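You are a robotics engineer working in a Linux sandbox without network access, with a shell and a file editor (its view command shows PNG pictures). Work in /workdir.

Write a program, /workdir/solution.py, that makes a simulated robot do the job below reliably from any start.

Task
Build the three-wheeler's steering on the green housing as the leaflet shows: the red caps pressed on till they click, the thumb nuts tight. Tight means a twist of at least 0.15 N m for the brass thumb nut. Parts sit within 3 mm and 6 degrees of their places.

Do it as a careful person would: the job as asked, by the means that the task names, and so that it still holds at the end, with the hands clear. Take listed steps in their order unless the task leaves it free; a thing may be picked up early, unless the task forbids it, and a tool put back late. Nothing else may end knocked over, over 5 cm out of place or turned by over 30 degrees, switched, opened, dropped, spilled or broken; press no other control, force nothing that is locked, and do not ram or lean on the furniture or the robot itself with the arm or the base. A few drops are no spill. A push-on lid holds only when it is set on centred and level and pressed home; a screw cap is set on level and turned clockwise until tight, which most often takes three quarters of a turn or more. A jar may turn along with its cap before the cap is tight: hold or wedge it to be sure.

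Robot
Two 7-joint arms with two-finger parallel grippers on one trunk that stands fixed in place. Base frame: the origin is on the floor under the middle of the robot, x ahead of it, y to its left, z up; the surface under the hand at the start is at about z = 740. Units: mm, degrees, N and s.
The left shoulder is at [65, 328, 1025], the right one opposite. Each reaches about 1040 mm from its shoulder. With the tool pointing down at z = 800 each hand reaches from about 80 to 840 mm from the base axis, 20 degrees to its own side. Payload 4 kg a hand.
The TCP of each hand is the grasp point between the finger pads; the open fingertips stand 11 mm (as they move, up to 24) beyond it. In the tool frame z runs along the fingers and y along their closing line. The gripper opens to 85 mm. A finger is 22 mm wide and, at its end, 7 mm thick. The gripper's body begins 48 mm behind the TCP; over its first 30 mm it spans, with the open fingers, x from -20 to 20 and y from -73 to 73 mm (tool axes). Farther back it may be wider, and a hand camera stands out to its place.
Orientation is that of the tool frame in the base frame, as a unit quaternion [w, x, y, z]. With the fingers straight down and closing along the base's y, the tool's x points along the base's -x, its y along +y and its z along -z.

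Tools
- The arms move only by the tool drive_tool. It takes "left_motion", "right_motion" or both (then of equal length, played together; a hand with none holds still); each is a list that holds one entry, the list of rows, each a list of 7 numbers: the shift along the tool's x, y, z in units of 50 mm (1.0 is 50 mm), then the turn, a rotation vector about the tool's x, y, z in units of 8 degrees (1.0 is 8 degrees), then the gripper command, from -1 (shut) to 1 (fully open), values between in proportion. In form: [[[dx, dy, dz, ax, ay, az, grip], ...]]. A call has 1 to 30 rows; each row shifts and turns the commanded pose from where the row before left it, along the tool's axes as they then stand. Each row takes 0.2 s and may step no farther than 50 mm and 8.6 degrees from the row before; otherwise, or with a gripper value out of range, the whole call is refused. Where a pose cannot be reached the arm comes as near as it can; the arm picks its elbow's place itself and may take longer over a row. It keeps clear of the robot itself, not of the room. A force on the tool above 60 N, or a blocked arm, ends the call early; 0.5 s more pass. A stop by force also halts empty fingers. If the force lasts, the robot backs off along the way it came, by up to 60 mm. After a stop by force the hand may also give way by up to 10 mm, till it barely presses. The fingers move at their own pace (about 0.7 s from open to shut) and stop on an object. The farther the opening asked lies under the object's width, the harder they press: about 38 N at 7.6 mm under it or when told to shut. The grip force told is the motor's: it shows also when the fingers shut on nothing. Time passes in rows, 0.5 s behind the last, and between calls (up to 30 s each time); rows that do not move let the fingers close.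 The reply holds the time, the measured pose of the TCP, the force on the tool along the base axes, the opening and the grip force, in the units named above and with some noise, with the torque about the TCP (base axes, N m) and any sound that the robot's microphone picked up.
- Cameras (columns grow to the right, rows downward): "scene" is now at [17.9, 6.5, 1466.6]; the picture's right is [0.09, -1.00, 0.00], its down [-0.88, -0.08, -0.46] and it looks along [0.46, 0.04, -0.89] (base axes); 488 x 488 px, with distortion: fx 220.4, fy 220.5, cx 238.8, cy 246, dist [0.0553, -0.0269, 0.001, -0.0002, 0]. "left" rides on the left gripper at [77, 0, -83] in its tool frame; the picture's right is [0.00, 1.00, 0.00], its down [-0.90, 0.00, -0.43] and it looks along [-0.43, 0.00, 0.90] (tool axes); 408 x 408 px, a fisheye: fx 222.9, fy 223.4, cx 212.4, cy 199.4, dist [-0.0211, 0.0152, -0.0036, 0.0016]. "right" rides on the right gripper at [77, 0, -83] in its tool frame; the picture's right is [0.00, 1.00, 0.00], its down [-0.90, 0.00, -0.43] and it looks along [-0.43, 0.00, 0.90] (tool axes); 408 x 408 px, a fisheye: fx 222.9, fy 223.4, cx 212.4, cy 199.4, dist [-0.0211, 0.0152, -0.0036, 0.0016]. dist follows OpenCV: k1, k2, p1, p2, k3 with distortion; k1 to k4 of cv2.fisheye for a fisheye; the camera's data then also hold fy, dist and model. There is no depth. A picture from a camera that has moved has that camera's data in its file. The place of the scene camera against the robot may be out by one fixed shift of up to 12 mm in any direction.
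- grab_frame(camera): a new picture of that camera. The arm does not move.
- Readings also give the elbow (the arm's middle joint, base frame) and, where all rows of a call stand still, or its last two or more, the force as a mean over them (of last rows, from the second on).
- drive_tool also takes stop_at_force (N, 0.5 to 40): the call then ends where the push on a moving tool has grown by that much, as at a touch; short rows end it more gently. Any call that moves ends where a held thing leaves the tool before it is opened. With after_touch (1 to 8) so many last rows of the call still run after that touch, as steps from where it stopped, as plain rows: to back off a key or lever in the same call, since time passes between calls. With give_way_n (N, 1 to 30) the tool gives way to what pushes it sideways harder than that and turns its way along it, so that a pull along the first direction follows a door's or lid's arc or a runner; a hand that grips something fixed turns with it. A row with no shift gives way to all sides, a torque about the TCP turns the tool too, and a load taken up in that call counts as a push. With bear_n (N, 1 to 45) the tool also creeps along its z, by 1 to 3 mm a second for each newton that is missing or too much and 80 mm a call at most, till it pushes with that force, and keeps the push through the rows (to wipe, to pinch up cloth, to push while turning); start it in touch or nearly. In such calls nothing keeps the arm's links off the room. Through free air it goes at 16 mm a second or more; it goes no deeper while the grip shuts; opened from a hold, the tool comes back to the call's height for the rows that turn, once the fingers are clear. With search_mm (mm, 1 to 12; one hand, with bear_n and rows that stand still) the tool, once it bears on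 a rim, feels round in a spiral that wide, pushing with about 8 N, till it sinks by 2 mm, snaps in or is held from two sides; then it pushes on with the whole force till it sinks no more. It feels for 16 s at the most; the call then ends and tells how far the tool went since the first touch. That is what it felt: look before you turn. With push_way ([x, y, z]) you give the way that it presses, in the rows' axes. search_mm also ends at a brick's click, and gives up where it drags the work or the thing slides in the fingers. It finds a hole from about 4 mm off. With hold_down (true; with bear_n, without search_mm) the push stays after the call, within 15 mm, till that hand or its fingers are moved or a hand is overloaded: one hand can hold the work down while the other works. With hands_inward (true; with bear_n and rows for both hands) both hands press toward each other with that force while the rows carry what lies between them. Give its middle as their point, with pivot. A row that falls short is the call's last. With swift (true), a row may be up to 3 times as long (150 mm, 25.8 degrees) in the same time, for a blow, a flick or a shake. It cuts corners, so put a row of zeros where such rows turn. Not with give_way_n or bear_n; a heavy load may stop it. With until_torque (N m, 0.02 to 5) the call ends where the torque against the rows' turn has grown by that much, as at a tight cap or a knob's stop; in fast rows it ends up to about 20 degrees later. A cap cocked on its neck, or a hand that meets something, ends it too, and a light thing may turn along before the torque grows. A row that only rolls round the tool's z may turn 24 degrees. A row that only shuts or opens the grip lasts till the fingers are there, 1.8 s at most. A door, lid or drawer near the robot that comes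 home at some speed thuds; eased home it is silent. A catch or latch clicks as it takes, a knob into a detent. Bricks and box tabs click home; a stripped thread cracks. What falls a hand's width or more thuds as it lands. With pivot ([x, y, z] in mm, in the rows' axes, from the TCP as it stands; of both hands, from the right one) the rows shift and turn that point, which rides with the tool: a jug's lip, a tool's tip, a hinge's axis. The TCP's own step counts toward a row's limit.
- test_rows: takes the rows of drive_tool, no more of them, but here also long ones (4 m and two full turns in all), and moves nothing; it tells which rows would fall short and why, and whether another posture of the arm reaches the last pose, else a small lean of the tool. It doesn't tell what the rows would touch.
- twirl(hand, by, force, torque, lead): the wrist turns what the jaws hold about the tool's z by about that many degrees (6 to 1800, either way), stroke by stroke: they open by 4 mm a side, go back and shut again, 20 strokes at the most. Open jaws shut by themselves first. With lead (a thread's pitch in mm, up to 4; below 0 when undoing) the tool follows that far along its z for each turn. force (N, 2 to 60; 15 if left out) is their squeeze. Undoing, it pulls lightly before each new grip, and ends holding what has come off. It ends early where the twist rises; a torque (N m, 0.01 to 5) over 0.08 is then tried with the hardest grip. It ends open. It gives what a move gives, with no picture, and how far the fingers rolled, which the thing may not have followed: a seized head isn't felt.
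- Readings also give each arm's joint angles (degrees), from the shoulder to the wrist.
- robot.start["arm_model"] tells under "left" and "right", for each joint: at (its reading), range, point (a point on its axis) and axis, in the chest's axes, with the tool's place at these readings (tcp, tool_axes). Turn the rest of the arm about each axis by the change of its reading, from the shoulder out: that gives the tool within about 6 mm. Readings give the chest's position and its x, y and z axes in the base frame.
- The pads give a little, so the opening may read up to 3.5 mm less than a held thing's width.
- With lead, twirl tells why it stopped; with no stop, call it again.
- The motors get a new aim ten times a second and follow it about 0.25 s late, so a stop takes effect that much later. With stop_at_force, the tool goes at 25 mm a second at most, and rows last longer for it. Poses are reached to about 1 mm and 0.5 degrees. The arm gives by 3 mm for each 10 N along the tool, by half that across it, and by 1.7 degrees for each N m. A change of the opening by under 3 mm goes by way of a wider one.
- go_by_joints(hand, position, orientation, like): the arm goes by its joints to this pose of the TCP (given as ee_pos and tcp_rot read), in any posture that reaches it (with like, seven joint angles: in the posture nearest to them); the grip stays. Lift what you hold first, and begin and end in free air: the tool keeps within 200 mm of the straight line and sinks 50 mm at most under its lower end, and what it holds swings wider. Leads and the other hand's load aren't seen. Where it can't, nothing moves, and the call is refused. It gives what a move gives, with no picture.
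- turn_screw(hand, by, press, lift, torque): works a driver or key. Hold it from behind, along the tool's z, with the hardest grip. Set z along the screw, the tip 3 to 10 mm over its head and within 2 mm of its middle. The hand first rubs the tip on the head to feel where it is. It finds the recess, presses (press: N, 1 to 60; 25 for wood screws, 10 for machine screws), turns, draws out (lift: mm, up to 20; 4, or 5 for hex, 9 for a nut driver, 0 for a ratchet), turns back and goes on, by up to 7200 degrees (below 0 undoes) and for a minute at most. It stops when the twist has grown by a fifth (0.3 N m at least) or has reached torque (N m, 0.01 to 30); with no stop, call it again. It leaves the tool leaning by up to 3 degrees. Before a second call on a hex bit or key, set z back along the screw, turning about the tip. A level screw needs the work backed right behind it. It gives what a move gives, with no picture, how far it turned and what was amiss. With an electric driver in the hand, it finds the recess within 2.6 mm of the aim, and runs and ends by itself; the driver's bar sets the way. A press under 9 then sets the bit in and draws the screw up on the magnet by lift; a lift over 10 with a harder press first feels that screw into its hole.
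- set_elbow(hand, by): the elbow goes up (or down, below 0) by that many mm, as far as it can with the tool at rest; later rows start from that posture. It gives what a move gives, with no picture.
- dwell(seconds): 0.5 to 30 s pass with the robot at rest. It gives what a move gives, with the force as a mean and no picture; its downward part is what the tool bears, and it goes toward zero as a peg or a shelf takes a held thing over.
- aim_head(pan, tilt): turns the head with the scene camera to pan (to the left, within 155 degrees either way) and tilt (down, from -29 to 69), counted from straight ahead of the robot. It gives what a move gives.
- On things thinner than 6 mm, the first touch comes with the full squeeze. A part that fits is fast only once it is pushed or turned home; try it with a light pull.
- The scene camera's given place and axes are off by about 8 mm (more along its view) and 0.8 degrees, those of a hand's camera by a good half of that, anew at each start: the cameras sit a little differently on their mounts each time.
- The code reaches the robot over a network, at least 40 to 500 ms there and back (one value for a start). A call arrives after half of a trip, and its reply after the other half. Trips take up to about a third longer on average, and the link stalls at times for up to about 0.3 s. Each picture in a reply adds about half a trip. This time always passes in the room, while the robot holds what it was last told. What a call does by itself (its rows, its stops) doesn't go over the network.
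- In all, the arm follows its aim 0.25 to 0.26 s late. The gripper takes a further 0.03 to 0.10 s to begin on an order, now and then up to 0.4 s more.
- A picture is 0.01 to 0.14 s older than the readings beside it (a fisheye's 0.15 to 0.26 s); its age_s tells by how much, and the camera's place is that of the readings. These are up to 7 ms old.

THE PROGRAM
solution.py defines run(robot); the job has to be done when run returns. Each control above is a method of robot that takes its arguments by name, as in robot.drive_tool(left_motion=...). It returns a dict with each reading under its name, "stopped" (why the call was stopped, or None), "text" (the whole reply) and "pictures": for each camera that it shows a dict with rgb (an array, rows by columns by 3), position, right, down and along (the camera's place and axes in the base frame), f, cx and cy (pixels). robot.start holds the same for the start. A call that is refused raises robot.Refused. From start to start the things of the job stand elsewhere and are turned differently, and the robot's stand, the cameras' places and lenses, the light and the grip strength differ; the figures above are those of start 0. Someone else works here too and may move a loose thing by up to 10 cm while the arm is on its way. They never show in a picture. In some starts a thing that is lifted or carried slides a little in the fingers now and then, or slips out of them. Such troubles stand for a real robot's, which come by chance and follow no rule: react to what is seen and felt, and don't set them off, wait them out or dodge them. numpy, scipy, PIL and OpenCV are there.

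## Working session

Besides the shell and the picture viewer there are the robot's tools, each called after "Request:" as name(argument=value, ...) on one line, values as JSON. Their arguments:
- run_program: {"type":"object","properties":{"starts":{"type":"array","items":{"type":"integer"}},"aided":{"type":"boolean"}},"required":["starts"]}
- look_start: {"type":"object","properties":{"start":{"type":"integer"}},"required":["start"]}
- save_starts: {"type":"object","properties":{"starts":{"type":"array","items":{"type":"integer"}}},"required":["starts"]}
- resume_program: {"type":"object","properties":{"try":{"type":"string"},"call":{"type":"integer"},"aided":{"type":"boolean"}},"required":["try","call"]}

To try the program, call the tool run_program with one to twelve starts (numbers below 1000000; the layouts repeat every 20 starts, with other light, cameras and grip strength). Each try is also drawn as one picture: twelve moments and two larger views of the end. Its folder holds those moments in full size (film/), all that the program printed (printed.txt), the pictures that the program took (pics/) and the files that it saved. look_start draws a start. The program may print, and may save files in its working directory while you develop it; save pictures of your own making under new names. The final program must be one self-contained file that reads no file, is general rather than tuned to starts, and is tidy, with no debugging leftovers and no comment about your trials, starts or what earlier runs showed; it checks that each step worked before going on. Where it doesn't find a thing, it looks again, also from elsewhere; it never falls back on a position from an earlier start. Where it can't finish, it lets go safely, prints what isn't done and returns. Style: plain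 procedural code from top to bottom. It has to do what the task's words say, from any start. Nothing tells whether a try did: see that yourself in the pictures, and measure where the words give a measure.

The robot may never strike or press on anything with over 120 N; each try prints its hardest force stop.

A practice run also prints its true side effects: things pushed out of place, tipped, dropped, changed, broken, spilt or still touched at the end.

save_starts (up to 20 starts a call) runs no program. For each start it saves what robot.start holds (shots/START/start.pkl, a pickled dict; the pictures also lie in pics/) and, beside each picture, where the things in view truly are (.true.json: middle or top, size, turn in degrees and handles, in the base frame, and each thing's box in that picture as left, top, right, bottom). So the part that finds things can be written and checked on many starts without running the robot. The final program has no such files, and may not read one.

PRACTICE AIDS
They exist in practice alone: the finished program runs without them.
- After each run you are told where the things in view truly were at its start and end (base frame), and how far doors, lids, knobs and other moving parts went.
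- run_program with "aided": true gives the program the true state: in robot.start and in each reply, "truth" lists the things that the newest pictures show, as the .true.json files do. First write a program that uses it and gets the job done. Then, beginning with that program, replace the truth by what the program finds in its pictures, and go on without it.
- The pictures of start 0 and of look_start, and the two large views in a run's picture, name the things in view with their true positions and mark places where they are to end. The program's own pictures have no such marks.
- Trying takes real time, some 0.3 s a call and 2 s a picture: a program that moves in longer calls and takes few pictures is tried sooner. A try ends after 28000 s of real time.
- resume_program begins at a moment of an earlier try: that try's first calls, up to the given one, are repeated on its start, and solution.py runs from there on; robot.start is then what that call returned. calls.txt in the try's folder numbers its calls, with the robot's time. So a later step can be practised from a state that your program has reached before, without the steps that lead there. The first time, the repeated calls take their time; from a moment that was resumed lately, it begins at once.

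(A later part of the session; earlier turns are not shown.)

View /workdir/pics/m.png

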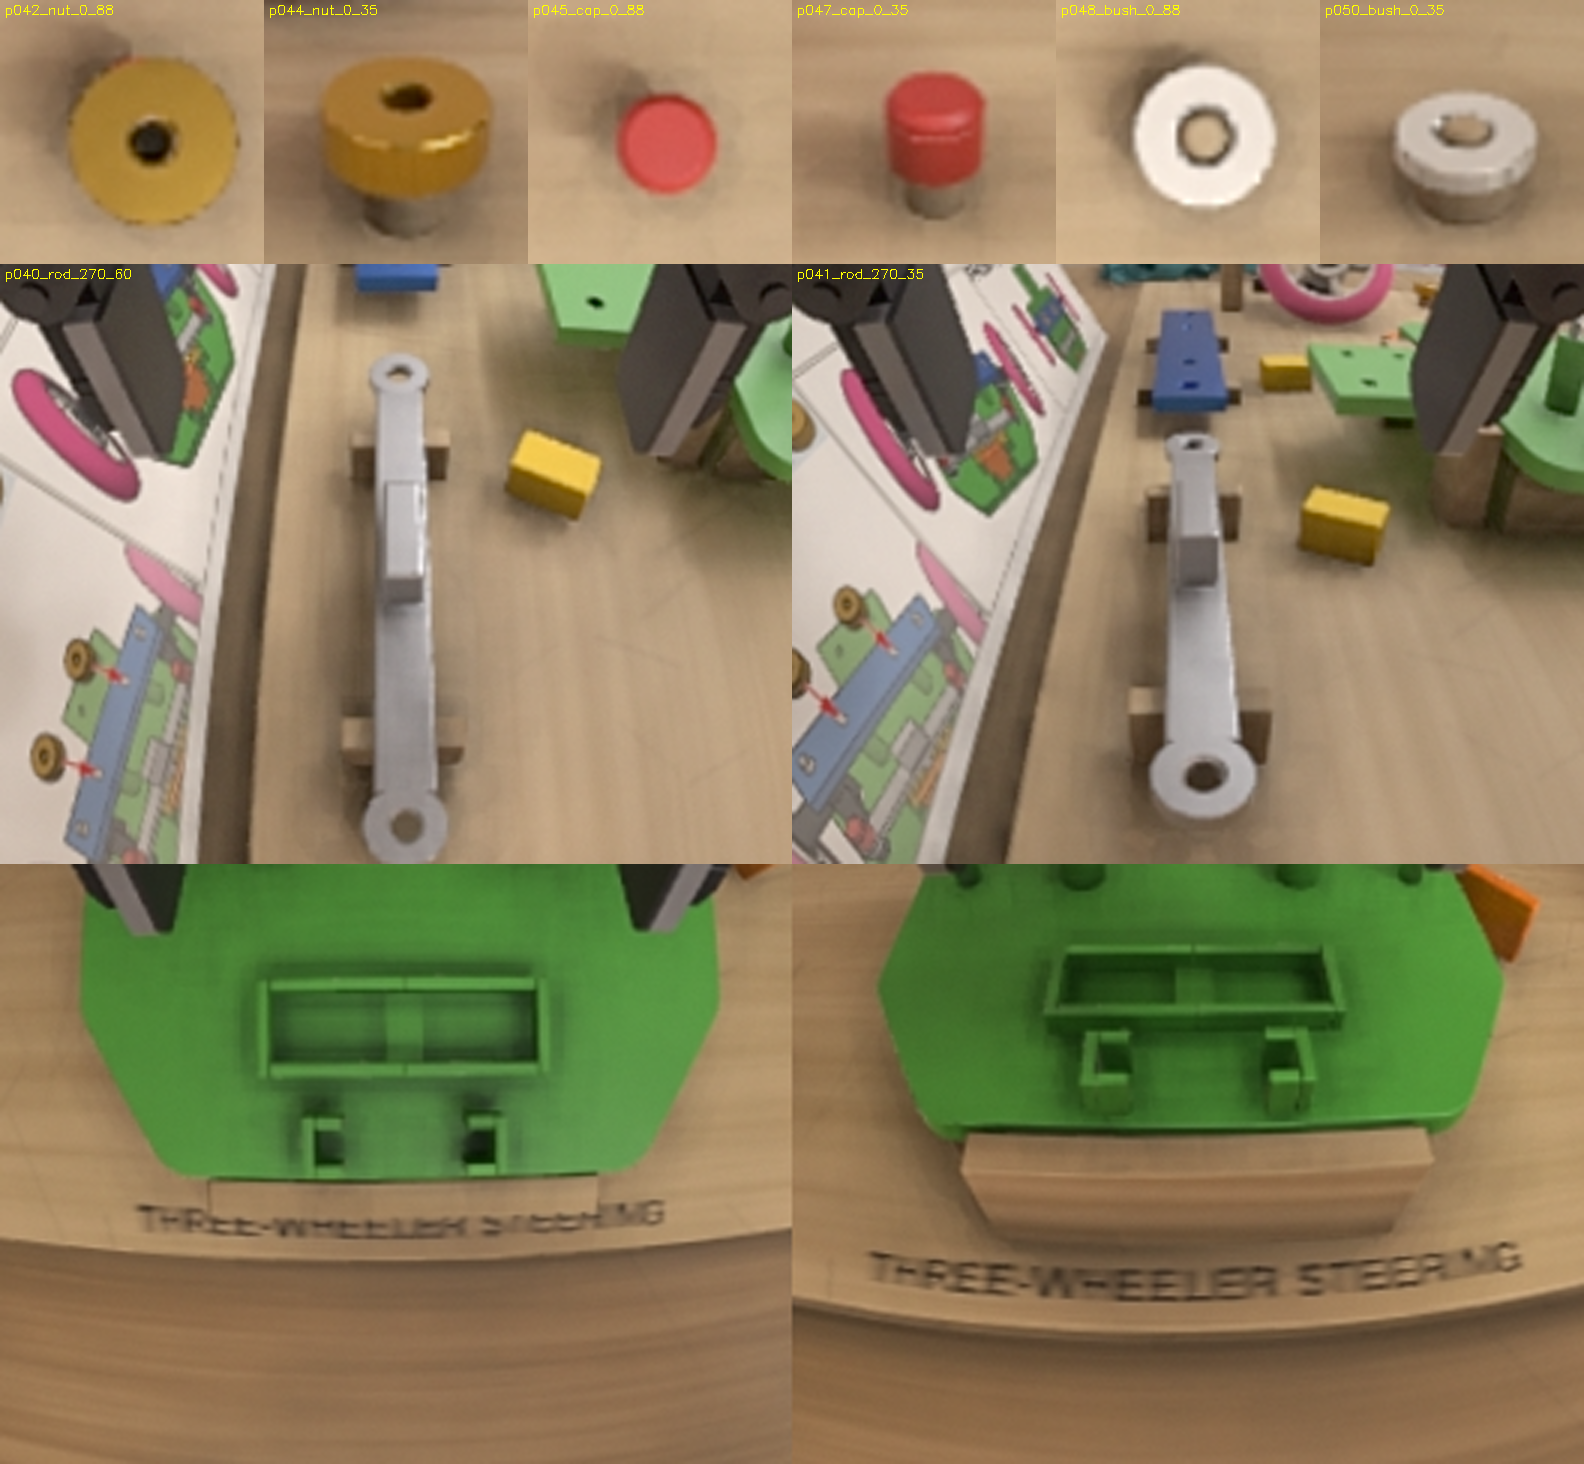

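```bash
cd /workdir && cat > dev/vt.py <<'E'
import pickle,glob,numpy as np,cv2
from scipy.spatial.transform import Rotation as Rot
def load(run,i):
    f=glob.glob(f'/workdir/runs/{run}*/p{int(i):03d}_*.pkl')[0]
    return pickle.load(open(f,'rb'))
def mkview(pic,corr=np.zeros(6)):
    R=np.array([pic['right'],pic['down'],pic['along']]).T
    u,_,vt=np.linalg.svd(R); R=u@vt
    v=dict(pic); v['t']=np.array(pic['position'])+R@corr[:3]; v['R']=R@Rot.from_rotvec(np.radians(corr[3:6])).as_matrix()
    if len(corr)>6:
        v['f']=pic['f']*(1+corr[6]/100); v['fy']=pic['fy']*(1+corr[6]/100); v['cx']=pic['cx']+corr[7]; v['cy']=pic['cy']+corr[8]
        v['dist']=np.array(pic['dist'])+[corr[9]/100,0,0,0]
    return v
def project(v,P):
    c=(P-v['t'])@v['R']; r=np.hypot(c[...,0],c[...,1])+1e-9
    th=np.arctan2(r,c[...,2]); k=v['dist']; t2=th*th
    s=th*(1+t2*(k[0]+t2*(k[1]+t2*(k[2]+t2*k[3]))))/r
    return np.stack([v['cx']+v['f']*s*c[...,0],v['cy']+v['fy']*s*c[...,1]],-1)
def rays(v,px):
    x=(px[...,0]-v['cx'])/v['f']; y=(px[...,1]-v['cy'])/v['fy']; d=np.hypot(x,y)+1e-9; th=d.copy(); k=v['dist']
    for _ in range(8):
        t2=th*th; th=d/(1+t2*(k[0]+t2*(k[1]+t2*(k[2]+t2*k[3]))))
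    return np.stack([np.sin(th)*x/d,np.sin(th)*y/d,np.cos(th)],-1)@v['R'].T
def ortho(v,o,eu,ev,ur,vr,s,grid=10):
    U,V=np.meshgrid(np.arange(ur[0],ur[1],1/s),np.arange(vr[1],vr[0],-1/s))
    P=np.array(o)+U[...,None]*np.array(eu)+V[...,None]*np.array(ev)
    m=project(v,P).astype(np.float32)
    im=cv2.remap(v['rgb'][...,::-1],m[...,0],m[...,1],cv2.INTER_CUBIC)
    if grid:
        im=(255*(im/255.)**0.7).astype(np.uint8)
        for u in range(int(np.ceil(ur[0]/grid))*grid,ur[1],grid):
            cv2.putText(im,str(u),(int((u-ur[0])*s)-8,10),0,.33,(255,255,255))
            for w in range(int(np.ceil(vr[0]/grid))*grid,vr[1],grid):
                cv2.drawMarker(im,(int((u-ur[0])*s),int((vr[1]-w)*s)),(255,0,0),0,4)
        for w in range(int(np.ceil(vr[0]/grid))*grid,vr[1],grid):
            cv2.putText(im,str(w),(0,int((vr[1]-w)*s)+4),0,.33,(255,255,255))
    return im
E
cat > dev/ba.py <<'E'
# hand-eye from SIFT matches (epipolar residuals)
import sys; sys.path.insert(0,'dev')
from vt import *
from scipy.optimize import least_squares
ids=list(range(1,51))
D={i:load('004',i) for i in ids}
for i in ids[:12]:
    d=D[i]; r=d['r']; w,x,y,z=r['left_tcp_rot']; R=Rot.from_quat([x,y,z,w]).as_matrix(); v=mkview(d['pic'])
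    print(i,np.round(R.T@(v['t']-r['left_ee_pos']),2),np.round(np.degrees(Rot.from_matrix(R.T@v['R']).as_rotvec()),2))
ims=[ortho(mkview(D[i]['pic']),[586,86,792],[0,-1,0],[1,0,0],(-100,100),(-105,105),4) for i in (6,11)]
cv2.imwrite('pics/m.png',np.hstack(ims))
E
python3 dev/ba.py
```

```text
1 [ 77.18   0.22 -82.13] [-19.91 -19.99  88.42]
2 [ 7.767e+01 -7.000e-02 -8.219e+01] [-20.03 -20.07  88.45]
3 [ 7.659e+01  6.000e-02 -8.267e+01] [-19.91 -19.94  88.42]
4 [ 76.85   0.29 -81.87] [-20.   -19.99  88.45]
5 [ 77.24   0.55 -82.42] [-19.91 -19.97  88.43]
6 [ 76.34   0.43 -81.94] [-19.93 -19.95  88.37]
7 [ 76.76   0.29 -82.26] [-20.04 -19.93  88.39]
8 [ 77.2    0.45 -82.36] [-19.97 -19.98  88.51]
9 [ 76.54  -0.11 -82.06] [-20.05 -19.99  88.42]
10 [ 76.59  -0.25 -81.92] [-19.94 -19.96  88.44]
11 [ 76.69  -0.19 -81.97] [-20.03 -19.99  88.49]
12 [ 7.742e+01 -7.000e-02 -8.239e+01] [-20.   -20.14  88.4 ]
```

View /workdir/pics/m.png

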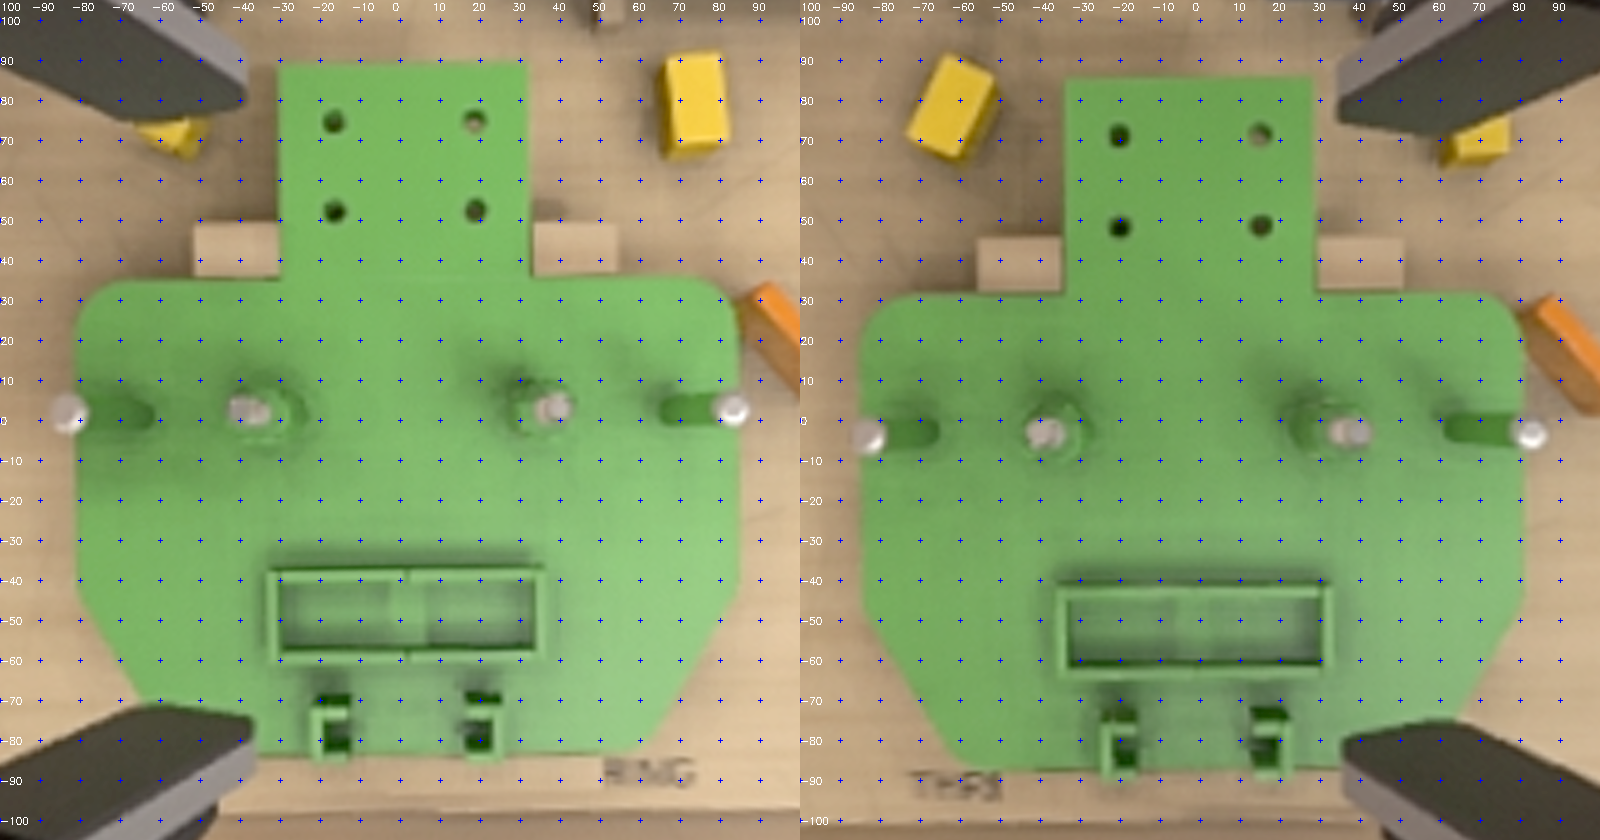

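```bash
cd /workdir && cat > dev/ba.py <<'E'
import sys; sys.path.insert(0,'dev')
from vt import *
np.set_printoptions(suppress=True,precision=2,linewidth=160)
from scipy.optimize import least_squares
for hand,ids in (('left',range(1,51)),('right',range(51,66))):
    A=[];b=[];out=[]
    for i in ids:
        d=load('004',i); r=d['r']; w,x,y,z=r[hand+'_tcp_rot']; R=Rot.from_quat([x,y,z,w]).as_matrix(); v=mkview(d['pic'])
        A.append(np.hstack([R,np.eye(3)])); b.append(v['t']-r[hand+'_ee_pos'])
        out.append(np.r_[R.T@b[-1],np.degrees(Rot.from_matrix(R.T@v['R']).as_rotvec()),r[hand+'_ee_pos']])
    A=np.vstack(A);b=np.hstack(b); x=np.linalg.lstsq(A,b,rcond=None)[0]; print(x,(A@x-b).reshape(-1,3).std(0)); print(np.std(out,0)[:6])
    if hand=='left': print(np.hstack([(b-A@x).reshape(-1,3),np.array(out)[:,6:]])[::3])
print(d['r']['text'])
# feature BA
sift=cv2.SIFT_create(contrastThreshold=0.01)
V={};F={}
for i in range(1,51):
    V[i]=load('004',i)['pic']; g=cv2.cvtColor(V[i]['rgb'],cv2.COLOR_RGB2GRAY)
    m=np.zeros_like(g); cv2.circle(m,(204,204),195,255,-1); m[235:,:150]=0; m[235:,265:]=0; m[345:]=0
    k,de=sift.detectAndCompute(g,m); F[i]=(np.array([p.pt for p in k])-0.25,de,np.array([p.size for p in k]))
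M=[]
def epi(a,b,pa,pb):
    ra,rb=rays(a,pa),rays(b,pb); t=b['t']-a['t']; t=t/np.linalg.norm(t)
    e=np.sum(np.cross(t,ra)*rb,1)
    return e/np.sqrt(np.sum(np.cross(t,ra)**2,1)+np.sum(np.cross(t,rb)**2,1))*222
for i in V:
    for j in V:
        if j<=i or np.linalg.norm(V[i]['position']-V[j]['position'])>200 or np.linalg.norm(V[i]['position']-V[j]['position'])<40: continue
        ms=[m[0] for m in cv2.BFMatcher().knnMatch(F[i][1],F[j][1],k=2) if m[0].distance<0.7*m[1].distance and F[i][2][m[0].queryIdx]<6]
        if len(ms)<5: continue
        pa=F[i][0][[m.queryIdx for m in ms]];pb=F[j][0][[m.trainIdx for m in ms]]
        ok=np.abs(epi(mkview(V[i]),mkview(V[j]),pa,pb))<8
        if ok.sum()>3: M.append((i,j,pa[ok],pb[ok]))
print(len(M),sum(len(m[2]) for m in M))
def res(c):
    W={i:mkview(V[i],c) for i in V}
    return np.hstack([epi(W[i],W[j],a,b) for i,j,a,b in M])
for n in (6,10):
    s=least_squares(res,np.zeros(n),loss='soft_l1',f_scale=0.5); s=least_squares(res,s.x,loss='cauchy',f_scale=0.5); print(s.x,np.median(np.abs(s.fun)))
E
python3 dev/ba.py
```

```text
[ 76.9   -0.   -83.06  -0.22   0.21  -0.95] [0.17 0.15 0.17]
[0.43 0.24 0.2  0.05 0.06 0.04]
[[  0.01   0.01   0.   574.7   86.1  897.6 ]
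 [  0.1    0.1   -0.23 579.3   76.2  896.9 ]
 [ -0.08  -0.01   0.17 588.7   74.7  897.9 ]
 [ -0.18   0.03  -0.16 599.9   84.8  898.8 ]
 [ -0.11  -0.03  -0.2  586.2  133.3  884.1 ]
 [  0.16  -0.12   0.14 563.7   86.6  843.4 ]
 [  0.22  -0.01   0.03 532.6   53.7  845.4 ]
 [  0.03   0.03  -0.06 556.5   64.5  841.1 ]
 [ -0.14   0.01  -0.46 628.5  421.9  861.3 ]
 [  0.24   0.01  -0.06 632.8  415.7  861.1 ]
 [  0.18  -0.3   -0.22 638.   415.4  861.1 ]
 [ -0.07   0.05   0.07 641.8  422.5  860.6 ]
 [  0.07  -0.06  -0.13 652.3  395.5  854.3 ]
 [  0.16  -0.     0.17 726.2  194.6  843.8 ]
 [  0.09   0.22  -0.06 534.   399.5  798.4 ]
 [  0.11  -0.05  -0.1  534.9  341.2  801.4 ]
 [  0.1    0.15   0.07 534.4  279.5  796.9 ]]
[ 76.88  -0.05 -82.87   0.85   0.01   0.22] [0.19 0.12 0.16]
[0.56 0.67 0.26 0.05 0.05 0.05]
time: 437.9
left_ee_pos: [400.0, 349.7, 1049.4]
left_tcp_rot: [0.002, 0.706, 0.708, -0.001]
left_ft_force: [0.2, -0.8, -0.7]
left_mean force: [0.07, -0.02, 0.04]
left_wrist_torque: [0.0, -0.02, 0.0]
left_opening: 85.1
left_finger_force: 0.0
left_joint angles: [19.0, 4.8, 25.0, 101.3, -2.3, 74.2, -83.6]
left_elbow: [96.6, 325.1, 1444.9]
right_ee_pos: [604.8, -145.2, 851.3]
right_tcp_rot: [0.221, 0.486, 0.836, -0.128]
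right_ft_force: [-0.6, -0.3, 0.7]
right_mean force: [0.04, 0.4, -0.06]
right_wrist_torque: [-0.02, -0.01, 0.0]
right_opening: 85.5
right_finger_force: 0.0
right_joint angles: [30.0, 48.4, -7.5, 78.0, 40.0, 63.5, 63.1]
right_elbow: [334.3, -175.9, 1304.8]
chest position: [0.1, 0.0, 1024.7]
chest axes: [[1.0, 0.0, 0.0], [0.0, 1.0, 0.0], [0.0, 0.0, 1.0]]
head pan, tilt: [9.2, 56.4]
357 5785
[ 2.71  1.26 -3.08 -0.16 -0.22  0.48] 0.2590118311573927
[ 2.63  1.21 -3.29 -0.28 -0.45  0.46  0.23 -0.95  0.39 -0.25] 0.25579509600167544
```

```bash
cd /workdir && cat >> dev/vt.py <<'E'

from scipy.optimize import least_squares
from scipy.ndimage import map_coordinates, gaussian_filter1d
np.set_printoptions(suppress=True,precision=2,linewidth=160)
def box(x0,x1,y0,y1,z0,z1): return np.array([[x,y,z] for x in (x0,x1) for y in (y0,y1) for z in (z0,z1)],float)
def ring(x,y,z,r,n=24):
    a=np.arange(n)*2*np.pi/n; return np.c_[x+r*np.cos(a),y+r*np.sin(a),np.full(n,float(z))]
def cyl(x,y,r,z0,z1,n=24): return np.vstack([ring(x,y,z0,r,n),ring(x,y,z1,r,n)])
def rect(x0,x1,y0,y1,z): return np.array([[x0,y0,z],[x1,y0,z],[x1,y1,z],[x0,y1,z]],float)
def flat(v,P,c):
    z=(c-v['t']); z=z/np.linalg.norm(z); x=np.cross(v['R'][:,1],z); x/=np.linalg.norm(x); y=np.cross(z,x)
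    q=(P-v['t'])@np.array([x,y,z]).T; return q[:,:2]/q[:,2:]*222
def inside(h,q):
    e=np.roll(h,-1,0)-h; n=np.c_[e[:,1],-e[:,0]]; n/=np.linalg.norm(n,axis=1)[:,None]+1e-9
    return (q@n.T-np.sum(h*n,1)).max(1)
def samples(v,prims,loops,step=2):
    allp=np.vstack(prims+loops); c=allp.mean(0); Q=flat(v,allp,c); off=np.cumsum([0]+[len(p) for p in prims+loops])
    H=[off[i]+cv2.convexHull(Q[off[i]:off[i+1]].astype(np.float32),returnPoints=False)[:,0] for i in range(len(prims))]
    out=[]
    for i in range(len(prims+loops)):
        h=H[i] if i<len(prims) else np.arange(off[i],off[i+1])
        b=np.roll(h,-1); L=np.linalg.norm(Q[b]-Q[h],axis=1); cs=np.r_[0,np.cumsum(L)]
        s=np.arange(step/2,cs[-1],step); k=np.searchsorted(cs,s)-1; f=(s-cs[k])/L[k]
        q=Q[h[k]]*(1-f[:,None])+Q[b[k]]*f[:,None]; ok=np.ones(len(q),bool)
        if i<len(prims):
            for j in range(len(prims)):
                if j!=i: ok&=inside(Q[H[j]],q)>1.5
        ok&=~((L[k]>6)&(np.minimum(f,1-f)*L[k]<1.5))
        out.append(np.c_[h[k],b[k],f,np.full(len(f),i)][ok])
    return np.vstack(out)
def pts(allp,s,df=0):
    f=s[:,2:3]+df; return allp[s[:,0].astype(int)]*(1-f)+allp[s[:,1].astype(int)]*f
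def measure(v,px,n,reach,feat=None,thr=6):
    d=np.arange(-reach-2,reach+2.01,0.25); t=np.c_[-n[:,1],n[:,0]]
    prof=0
    for o in (-.7,0,.7):
        q=(px[:,None]+n[:,None]*d[None,:,None]+t[:,None]*o).astype(np.float32)
        prof=prof+cv2.remap(v['rgb'].astype(np.float32),q[...,0],q[...,1],cv2.INTER_CUBIC)/3
    g=gaussian_filter1d(prof,2,axis=1,order=1)*4
    m=np.linalg.norm(g,axis=2)
    sc=m*np.exp(-.5*(d/reach)**2)
    if feat is not None:
        fg=-gaussian_filter1d(feat(prof),4,axis=1,order=1)*4; sc=sc*(fg>0.12)
    pk=np.zeros_like(m,bool); pk[:,8:-8]=((m>=np.roll(m,1,1))&(m>=np.roll(m,-1,1)))[:,8:-8]
    k=np.clip((sc*pk).argmax(1),1,len(d)-2); r=np.arange(len(k))
    a,b,c=m[r,k-1],m[r,k],m[r,k+1]
    return d[k]+0.25*np.clip(0.5*(a-c)/(a-2*b+c-1e-9),-1,1),(sc*pk)[r,k]>thr
def fingermask(px): return ~(((px[:,1]>228)&(np.abs(px[:,0]-206)>52))|(px[:,1]>335)|(np.hypot(*(px-204).T)>195))
def shapefit(build,par,free,pics,corr,reaches=(4,3,2,1.5),feat=None,fitcorr=False,nfeat=99):
    par=dict(par); corr=np.array(corr,float)
    for reach in reaches:
        prims,loops=build(par); allp=np.vstack(prims+loops); obs=[]
        for pic in pics:
            v=mkview(pic,corr); s=samples(v,prims,loops); px=project(v,pts(allp,s)); t=project(v,pts(allp,s,.01))-px
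            t/=np.linalg.norm(t,axis=1)[:,None]; n=np.c_[t[:,1],-t[:,0]]
            d,ok=measure(v,px,n,reach)
            if feat:
                d2,ok2=measure(v,px,n,reach,feat); w=s[:,3]<min(nfeat,len(prims)); d=np.where(w,d2,d); ok=np.where(w,ok2,ok)
            ok&=fingermask(px)
            obs.append((pic,s[ok],(px+n*d[:,None])[ok],n[ok]))
        def res(x):
            p=dict(par); p.update(zip(free,x)); a=np.vstack(sum(build(p),[])); c=x[len(free):] if fitcorr else corr
            return np.hstack([np.sum((project(mkview(pic,c),pts(a,s))-q)*n,1) for pic,s,q,n in obs]+[(x-x0)*.05])
        x0=np.r_[[par[k] for k in free],corr if fitcorr else []]
        r=least_squares(res,x0,loss='cauchy',f_scale=max(.4,reach/5),max_nfev=15); par.update(zip(free,r.x))
        if fitcorr: corr=r.x[len(free):]
    print('n',len(r.fun),'med',np.median(np.abs(r.fun)).round(3),' '.join(f'{k}={par[k]:.2f}' for k in free),corr)
    return par,corr,obs
def draw(build,par,pic,corr,sc=4,hw=100,hh=90,obs=None):
    v=mkview(pic,corr); prims,loops=build(par); allp=np.vstack(prims+loops); px=project(v,pts(allp,samples(v,prims,loops,1)))
    c=np.clip(((px.min(0)+px.max(0))/2).astype(int),[hw,hh],[408-hw,408-hh]); o=c-[hw,hh]
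    im=cv2.resize(np.ascontiguousarray(v['rgb'][o[1]:o[1]+2*hh,o[0]:o[0]+2*hw,::-1]),None,fx=sc,fy=sc,interpolation=cv2.INTER_CUBIC)
    im=(255*(im/255.)**0.7).astype(np.uint8)
    for p in (px-o+.5)*sc-.5: cv2.rectangle(im,tuple(p.astype(int)),tuple(p.astype(int)+1),(255,0,0),-1)
    return im[::-1,::-1]
def place(par,L):
    R=Rot.from_rotvec(np.radians([par.get('rx',0),par.get('ry',0),par.get('rz',0)])).as_matrix()@par.get('R0',np.eye(3))
    return [p@R.T+[par['X'],par['Y'],par['Z']] for p in L]
E
cat > dev/fit_h.py <<'E'
import sys; sys.path.insert(0,'dev')
from vt import *
def rounded(poly,r,n=6):
    out=[]
    for a,b,c in zip(np.roll(poly,1,0),poly,np.roll(poly,-1,0)):
        u=(a-b)/np.linalg.norm(a-b); w=(c-b)/np.linalg.norm(c-b); h=np.arccos(u@w)/2
        m=b+(u+w)/np.linalg.norm(u+w)*r/np.sin(h); p,q=b+u*r/np.tan(h)-m,b+w*r/np.tan(h)-m
        for f in np.linspace(0,1,n): d=p*(1-f)+q*f; out.append(m+d/np.linalg.norm(d)*r)
    return np.array(out)
def build(p):
    o=rounded(np.array([[p['xb'],-p['w']],[p['xb'],p['w']],[p['xt'],p['w']],[p['xf'],p['wf']],[p['xf'],-p['wf']],[p['xt'],-p['w']]]),p['r'])
    prims=[np.vstack([np.c_[o,0*o[:,0]+z] for z in (0,-p['th'])]),box(20,p['xe'],-p['tw'],p['tw'],-p['th'],0)]
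    loops=[]
    if p['stage']>0:
        for s in (1,-1):
            loops+=[ring(0,s*p['ky'],p['kz'],p['kr']),ring(p['px'],s*p['py'],p['pz'],p['pr']),ring(p['px'],s*p['py'],p['sz'],p['sr'])]
        loops+=[rect(p['cx']-p['cw'],p['cx']+p['cw'],-p['cl'],p['cl'],p['cz']),rect(p['cx']-p['cw']-p['ct'],p['cx']+p['cw']+p['ct'],-p['cl']-p['ct'],p['cl']+p['ct'],p['cz'])]
        for s in (1,-1):
            a,b,t,l,e=p['fx'],p['fw'],p['ft'],p['fl'],p['fe']
            loops.append(np.array([[a-b,e],[a-b,l],[a+b,l],[a+b,e],[a+b+t,e],[a+b+t,l+t],[a-b-t,l+t],[a-b-t,e]])@np.array([[1,0,0],[0,s,0]])+[0,0,p['fz']])
    return place(p,prims),place(p,loops)
green=lambda c:np.clip((c[...,1]-c[...,0])/(c[...,1]+c[...,0]+10)*3+.3,0,1)
par=dict(stage=0,X=586,Y=86,Z=790,rz=0,rx=0,ry=0,xb=35,w=85,xt=-44,xf=-87,wf=60,r=14,th=6,xe=90,tw=32,ky=68,kz=41,kr=4,px=0,py=30,pz=30,pr=8,sz=49,sr=3,cx=-50,cw=8.7,cl=31.7,cz=7,ct=2.5,fx=-77,fw=3.7,ft=2.5,fl=20.7,fe=13,fz=12)
if __name__=='__main__':
    pics=[load('004',i)['pic'] for i in range(1,25)]
    par,corr,_=shapefit(build,par,'X Y Z rz rx ry xb w xt xf wf r th tw'.split(),pics,[2.71,1.26,-3.08,-.16,-.22,.48],feat=green,fitcorr=True)
    par['stage']=1
    par,corr,_=shapefit(build,par,'ky kz kr px py pz pr sz sr cx cw cl cz ct fx fw ft fl fe fz'.split(),pics,corr,feat=green,reaches=(2.5,2,2,1.5,1.5))
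    pickle.dump((par,corr),open('dev/h.pkl','wb'))
    cv2.imwrite('pics/m.png',np.hstack([draw(build,par,pics[i],corr,3,130,120) for i in (12,14)]))
E
time python3 dev/fit_h.py
```

```text
n 6232 med 0.196 X=585.25 Y=86.41 Z=790.68 rz=-0.15 rx=-0.08 ry=-0.10 xb=35.14 w=84.47 xt=-44.36 xf=-87.01 wf=58.98 r=14.38 th=6.89 tw=31.82 [ 2.93  0.76 -2.5  -0.29 -0.26  0.56]
n 13873 med 0.225 ky=67.63 kz=42.45 kr=3.62 px=0.53 py=31.82 pz=28.50 pr=6.88 sz=47.03 sr=1.91 cx=-49.49 cw=8.63 cl=31.58 cz=7.11 ct=2.67 fx=-76.89 fw=4.11 ft=2.73 fl=20.44 fe=14.19 fz=12.25 [ 2.93  0.76 -2.5  -0.29 -0.26  0.56]
real	0m8.673s
user	0m14.728s
sys	0m0.140s
```

View /workdir/pics/m.png

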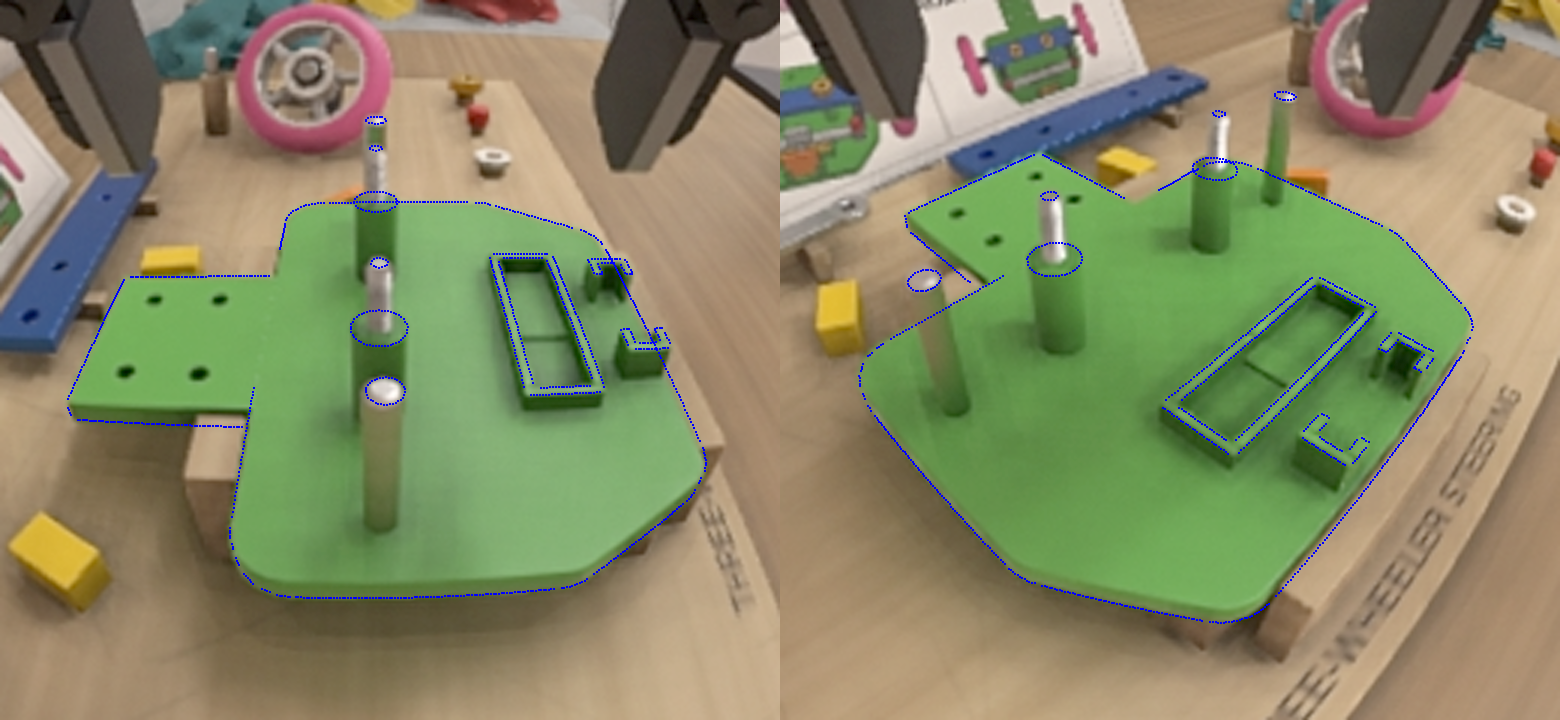

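```bash
cd /workdir && cat > dev/fit_h2.py <<'E'
import sys; sys.path.insert(0,'dev')
from fit_h import *
par,corr=pickle.load(open('dev/h.pkl','rb'))
pics=[load('004',i)['pic'] for i in range(1,25)]
par.update(ky=68,py=32,px=0,X=585.8,cx=-50,fx=-77.8,xb=35,xf=-87.7)
fr='X Y Z rz rx ry xb xe w xt xf wf r th tw kz pz sz cx cw cl cz fx fl fw fz'.split()
p1,c1,_=shapefit(build,par,fr,pics,corr,feat=green,fitcorr=True,reaches=(2,1.5))
p2,c2,_=shapefit(build,p1,fr,pics,np.r_[c1,0,0,0,0],feat=green,fitcorr=True,reaches=(2,1.5))
pickle.dump((p2,c2),open('dev/h2.pkl','wb'))
for i in range(0,24,2):
    shapefit(build,p2,'X Y Z rz'.split(),pics[i:i+1],c2,feat=green,reaches=(1.5,))
E
python3 dev/fit_h2.py | cut -c1-330 | awk 'NR<3{print} NR>2{print substr($0,1,60)}'
cat > dev/fit_k.py <<'E'
import sys; sys.path.insert(0,'dev')
from vt import *
_,corr=pickle.load(open('dev/h2.pkl','rb'))
def build(p):
    s=p['side']; sw=np.array([[1,0,0],[0,0,1],[0,s,0]])
    a=np.linspace(-np.pi/2,np.pi/2,15); e=2/p['e']
    tyre=np.vstack([ring(0,0,p['wy']+p['wt']*np.sign(t)*abs(np.sin(t))**e,p['wr']-p['wd']*(1-abs(np.cos(t))**e),48) for t in a])@sw+[0,0,p['wz']]
    prims=[tyre,cyl(0,0,p['sr'],0,p['sh']),np.vstack([cyl(-p['al'],0,p['aw'],p['a0'],p['a1']),box(-1,0,-p['aw'],p['aw'],p['a0'],p['a1'])]),box(-p['bw'],p['bw'],0,s*p['wy'],p['wz']-p['bh'],p['wz']+p['bh']),cyl(-p['al'],0,p['pr'],p['a1'],p['ph'])]
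    return place(p,prims),[]
if __name__=='__main__':
    pics=[load('004',i)['pic'] for i in range(25,40)]
    R0=Rot.from_euler('z',18+90,degrees=True).as_matrix()@Rot.from_euler('x',35,degrees=True).as_matrix()
    par=dict(side=1,e=2,wy=45,wt=12,wr=50,wd=14,wz=12,sr=10,sh=24,al=50,aw=6,a0=4,a1=12,bw=6,bh=6,pr=3,ph=28,R0=R0,rx=0,ry=0,rz=0)
    par['X'],par['Y'],par['Z']=np.array([636,421,782])-R0@[-3.5,25.5,12]
    par,_,_=shapefit(build,par,'X Y Z rx ry rz'.split(),pics,corr,reaches=(8,6,4))
    par,_,_=shapefit(build,par,'X Y Z rx ry rz wy wt wr wd wz sr sh al aw a0 a1 bw bh ph e'.split(),pics,corr,reaches=(6,5,4,3,3,2,2))
    pickle.dump(par,open('dev/k.pkl','wb'))
    print((Rot.from_rotvec(np.radians([par['rx'],par['ry'],par['rz']])).as_matrix()@R0)[2], [p[:,2].min() for p in build(par)[0]])
    cv2.imwrite('pics/m.png',np.hstack([draw(build,par,pics[i],corr,3,88,88) for i in (4,7,9)]))
E
python3 dev/fit_k.py
```

```text
n 13901 med 0.223 X=585.86 Y=86.37 Z=790.71 rz=-0.06 rx=-0.03 ry=-0.11 xb=34.62 xe=89.51 w=84.63 xt=-44.99 xf=-87.73 wf=59.08 r=14.48 th=6.95 tw=31.85 kz=42.04 pz=28.45 sz=47.03 cx=-50.15 cw=8.64 cl=31.64 cz=7.13 fx=-77.58 fl=20.50 fw=4.12 fz=12.24 [ 2.7   0.8  -2.81 -0.29 -0.2   0.53]
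n 13900 med 0.221 X=585.86 Y=86.38 Z=790.68 rz=-0.04 rx=-0.03 ry=-0.09 xb=34.64 xe=89.51 w=84.63 xt=-45.01 xf=-87.76 wf=59.07 r=14.50 th=6.91 tw=31.86 kz=42.07 pz=28.47 sz=47.08 cx=-50.17 cw=8.65 cl=31.66 cz=7.14 fx=-77.62 fl=20.51 fw=4.11 fz=12.23 [ 2.6   0.83 -3.07 -0.32 -0.52  0.52  0.05 -1.34  0.18  0.33]
n 657 med 0.215 X=585.96 Y=86.33 Z=790.50 rz=-0.02 [ 2.6   0
n 552 med 0.14 X=585.90 Y=86.48 Z=791.07 rz=-0.01 [ 2.6   0.
n 566 med 0.201 X=586.17 Y=86.49 Z=790.37 rz=-0.13 [ 2.6   0
n 572 med 0.177 X=585.87 Y=86.49 Z=790.69 rz=0.05 [ 2.6   0.
n 549 med 0.179 X=586.06 Y=86.39 Z=790.46 rz=-0.05 [ 2.6   0
n 545 med 0.189 X=585.80 Y=86.18 Z=790.80 rz=-0.11 [ 2.6   0
n 519 med 0.205 X=585.89 Y=86.53 Z=790.56 rz=-0.04 [ 2.6   0
n 564 med 0.191 X=586.07 Y=86.27 Z=790.76 rz=-0.04 [ 2.6   0
n 616 med 0.26 X=585.96 Y=86.47 Z=790.42 rz=-0.06 [ 2.6   0.
n 680 med 0.204 X=585.92 Y=86.34 Z=790.81 rz=-0.09 [ 2.6   0
n 642 med 0.167 X=585.69 Y=86.52 Z=790.86 rz=-0.08 [ 2.6   0
n 607 med 0.155 X=585.96 Y=86.46 Z=790.72 rz=-0.08 [ 2.6   0
n 2670 med 0.775 X=648.45 Y=428.85 Z=759.67 rx=0.42 ry=-3.47 rz=0.55 [ 2.6   0.83 -3.07 -0.32 -0.52  0.52  0.05 -1.34  0.18  0.33]
n 2642 med 0.209 X=647.82 Y=428.61 Z=756.95 rx=-0.16 ry=-0.33 rz=0.01 wy=48.29 wt=12.04 wr=49.91 wd=12.69 wz=12.23 sr=10.64 sh=23.74 al=50.09 aw=6.71 a0=6.39 a1=13.25 bw=6.20 bh=4.29 ph=19.77 e=2.00 [ 2.6   0.83 -3.07 -0.32 -0.52  0.52  0.05 -1.34  0.18  0.33]
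[-0.    0.57  0.82] [np.float64(751.4991278419888), np.float64(750.8846936914044), np.float64(758.3784545456183), np.float64(763.4429995761251), np.float64(766.3492625129165)]
```

View /workdir/pics/m.png

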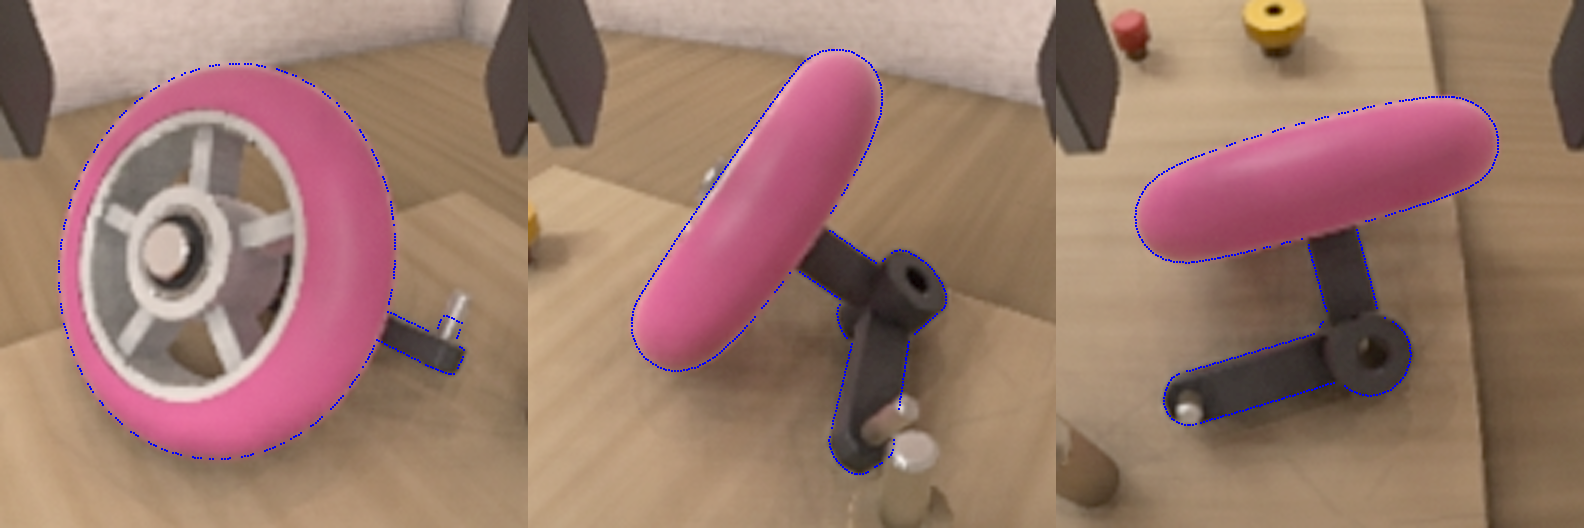

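```bash
cd /workdir && cat > dev/fit_o.py <<'E'
import sys; sys.path.insert(0,'dev')
from vt import *
import fit_k
_,corr=pickle.load(open('dev/h2.pkl','rb'))
P={i:load('004',i)['pic'] for i in range(1,51)}
par=pickle.load(open('dev/k.pkl','rb')); par['ph']=29
shapefit(fit_k.build,par,['ph','pr'],[P[i] for i in range(25,40)],corr,reaches=(3,2,2))
V={i:mkview(P[i],corr) for i in P}
O=np.array([585.9,86.4,790.7])
ims=[ortho(V[2],O+[140,105,-39],[0,-1,0],[0,0,1],(-90,90),(-10,50),4.4),
ortho(V[15],O+[140,-105,-21],[0,-1,0],[1,0,0],(-90,90),(-30,30),4.4),
ortho(V[5],O+[140,105,-39],[0,-1,0],[0,0,1],(-90,90),(-10,50),4.4),
ortho(V[40],O+[140,105,-17],[0,-1,0],[1,0,0],(-90,90),(-30,30),4.4)]
a=np.vstack([np.hstack(ims[:2]),np.hstack(ims[2:])])
b=np.hstack([ortho(V[i],O+[0,0,-39],[0,-1,0],[1,0,0],(-400,-136),(20,200),2,20) for i in (37,25,35)])
cv2.imwrite('pics/m.png',np.vstack([a,b]))
E
python3 dev/fit_o.py
```

```text
n 2670 med 0.217 ph=28.90 pr=0.82 [ 2.6   0.83 -3.07 -0.32 -0.52  0.52  0.05 -1.34  0.18  0.33]
```

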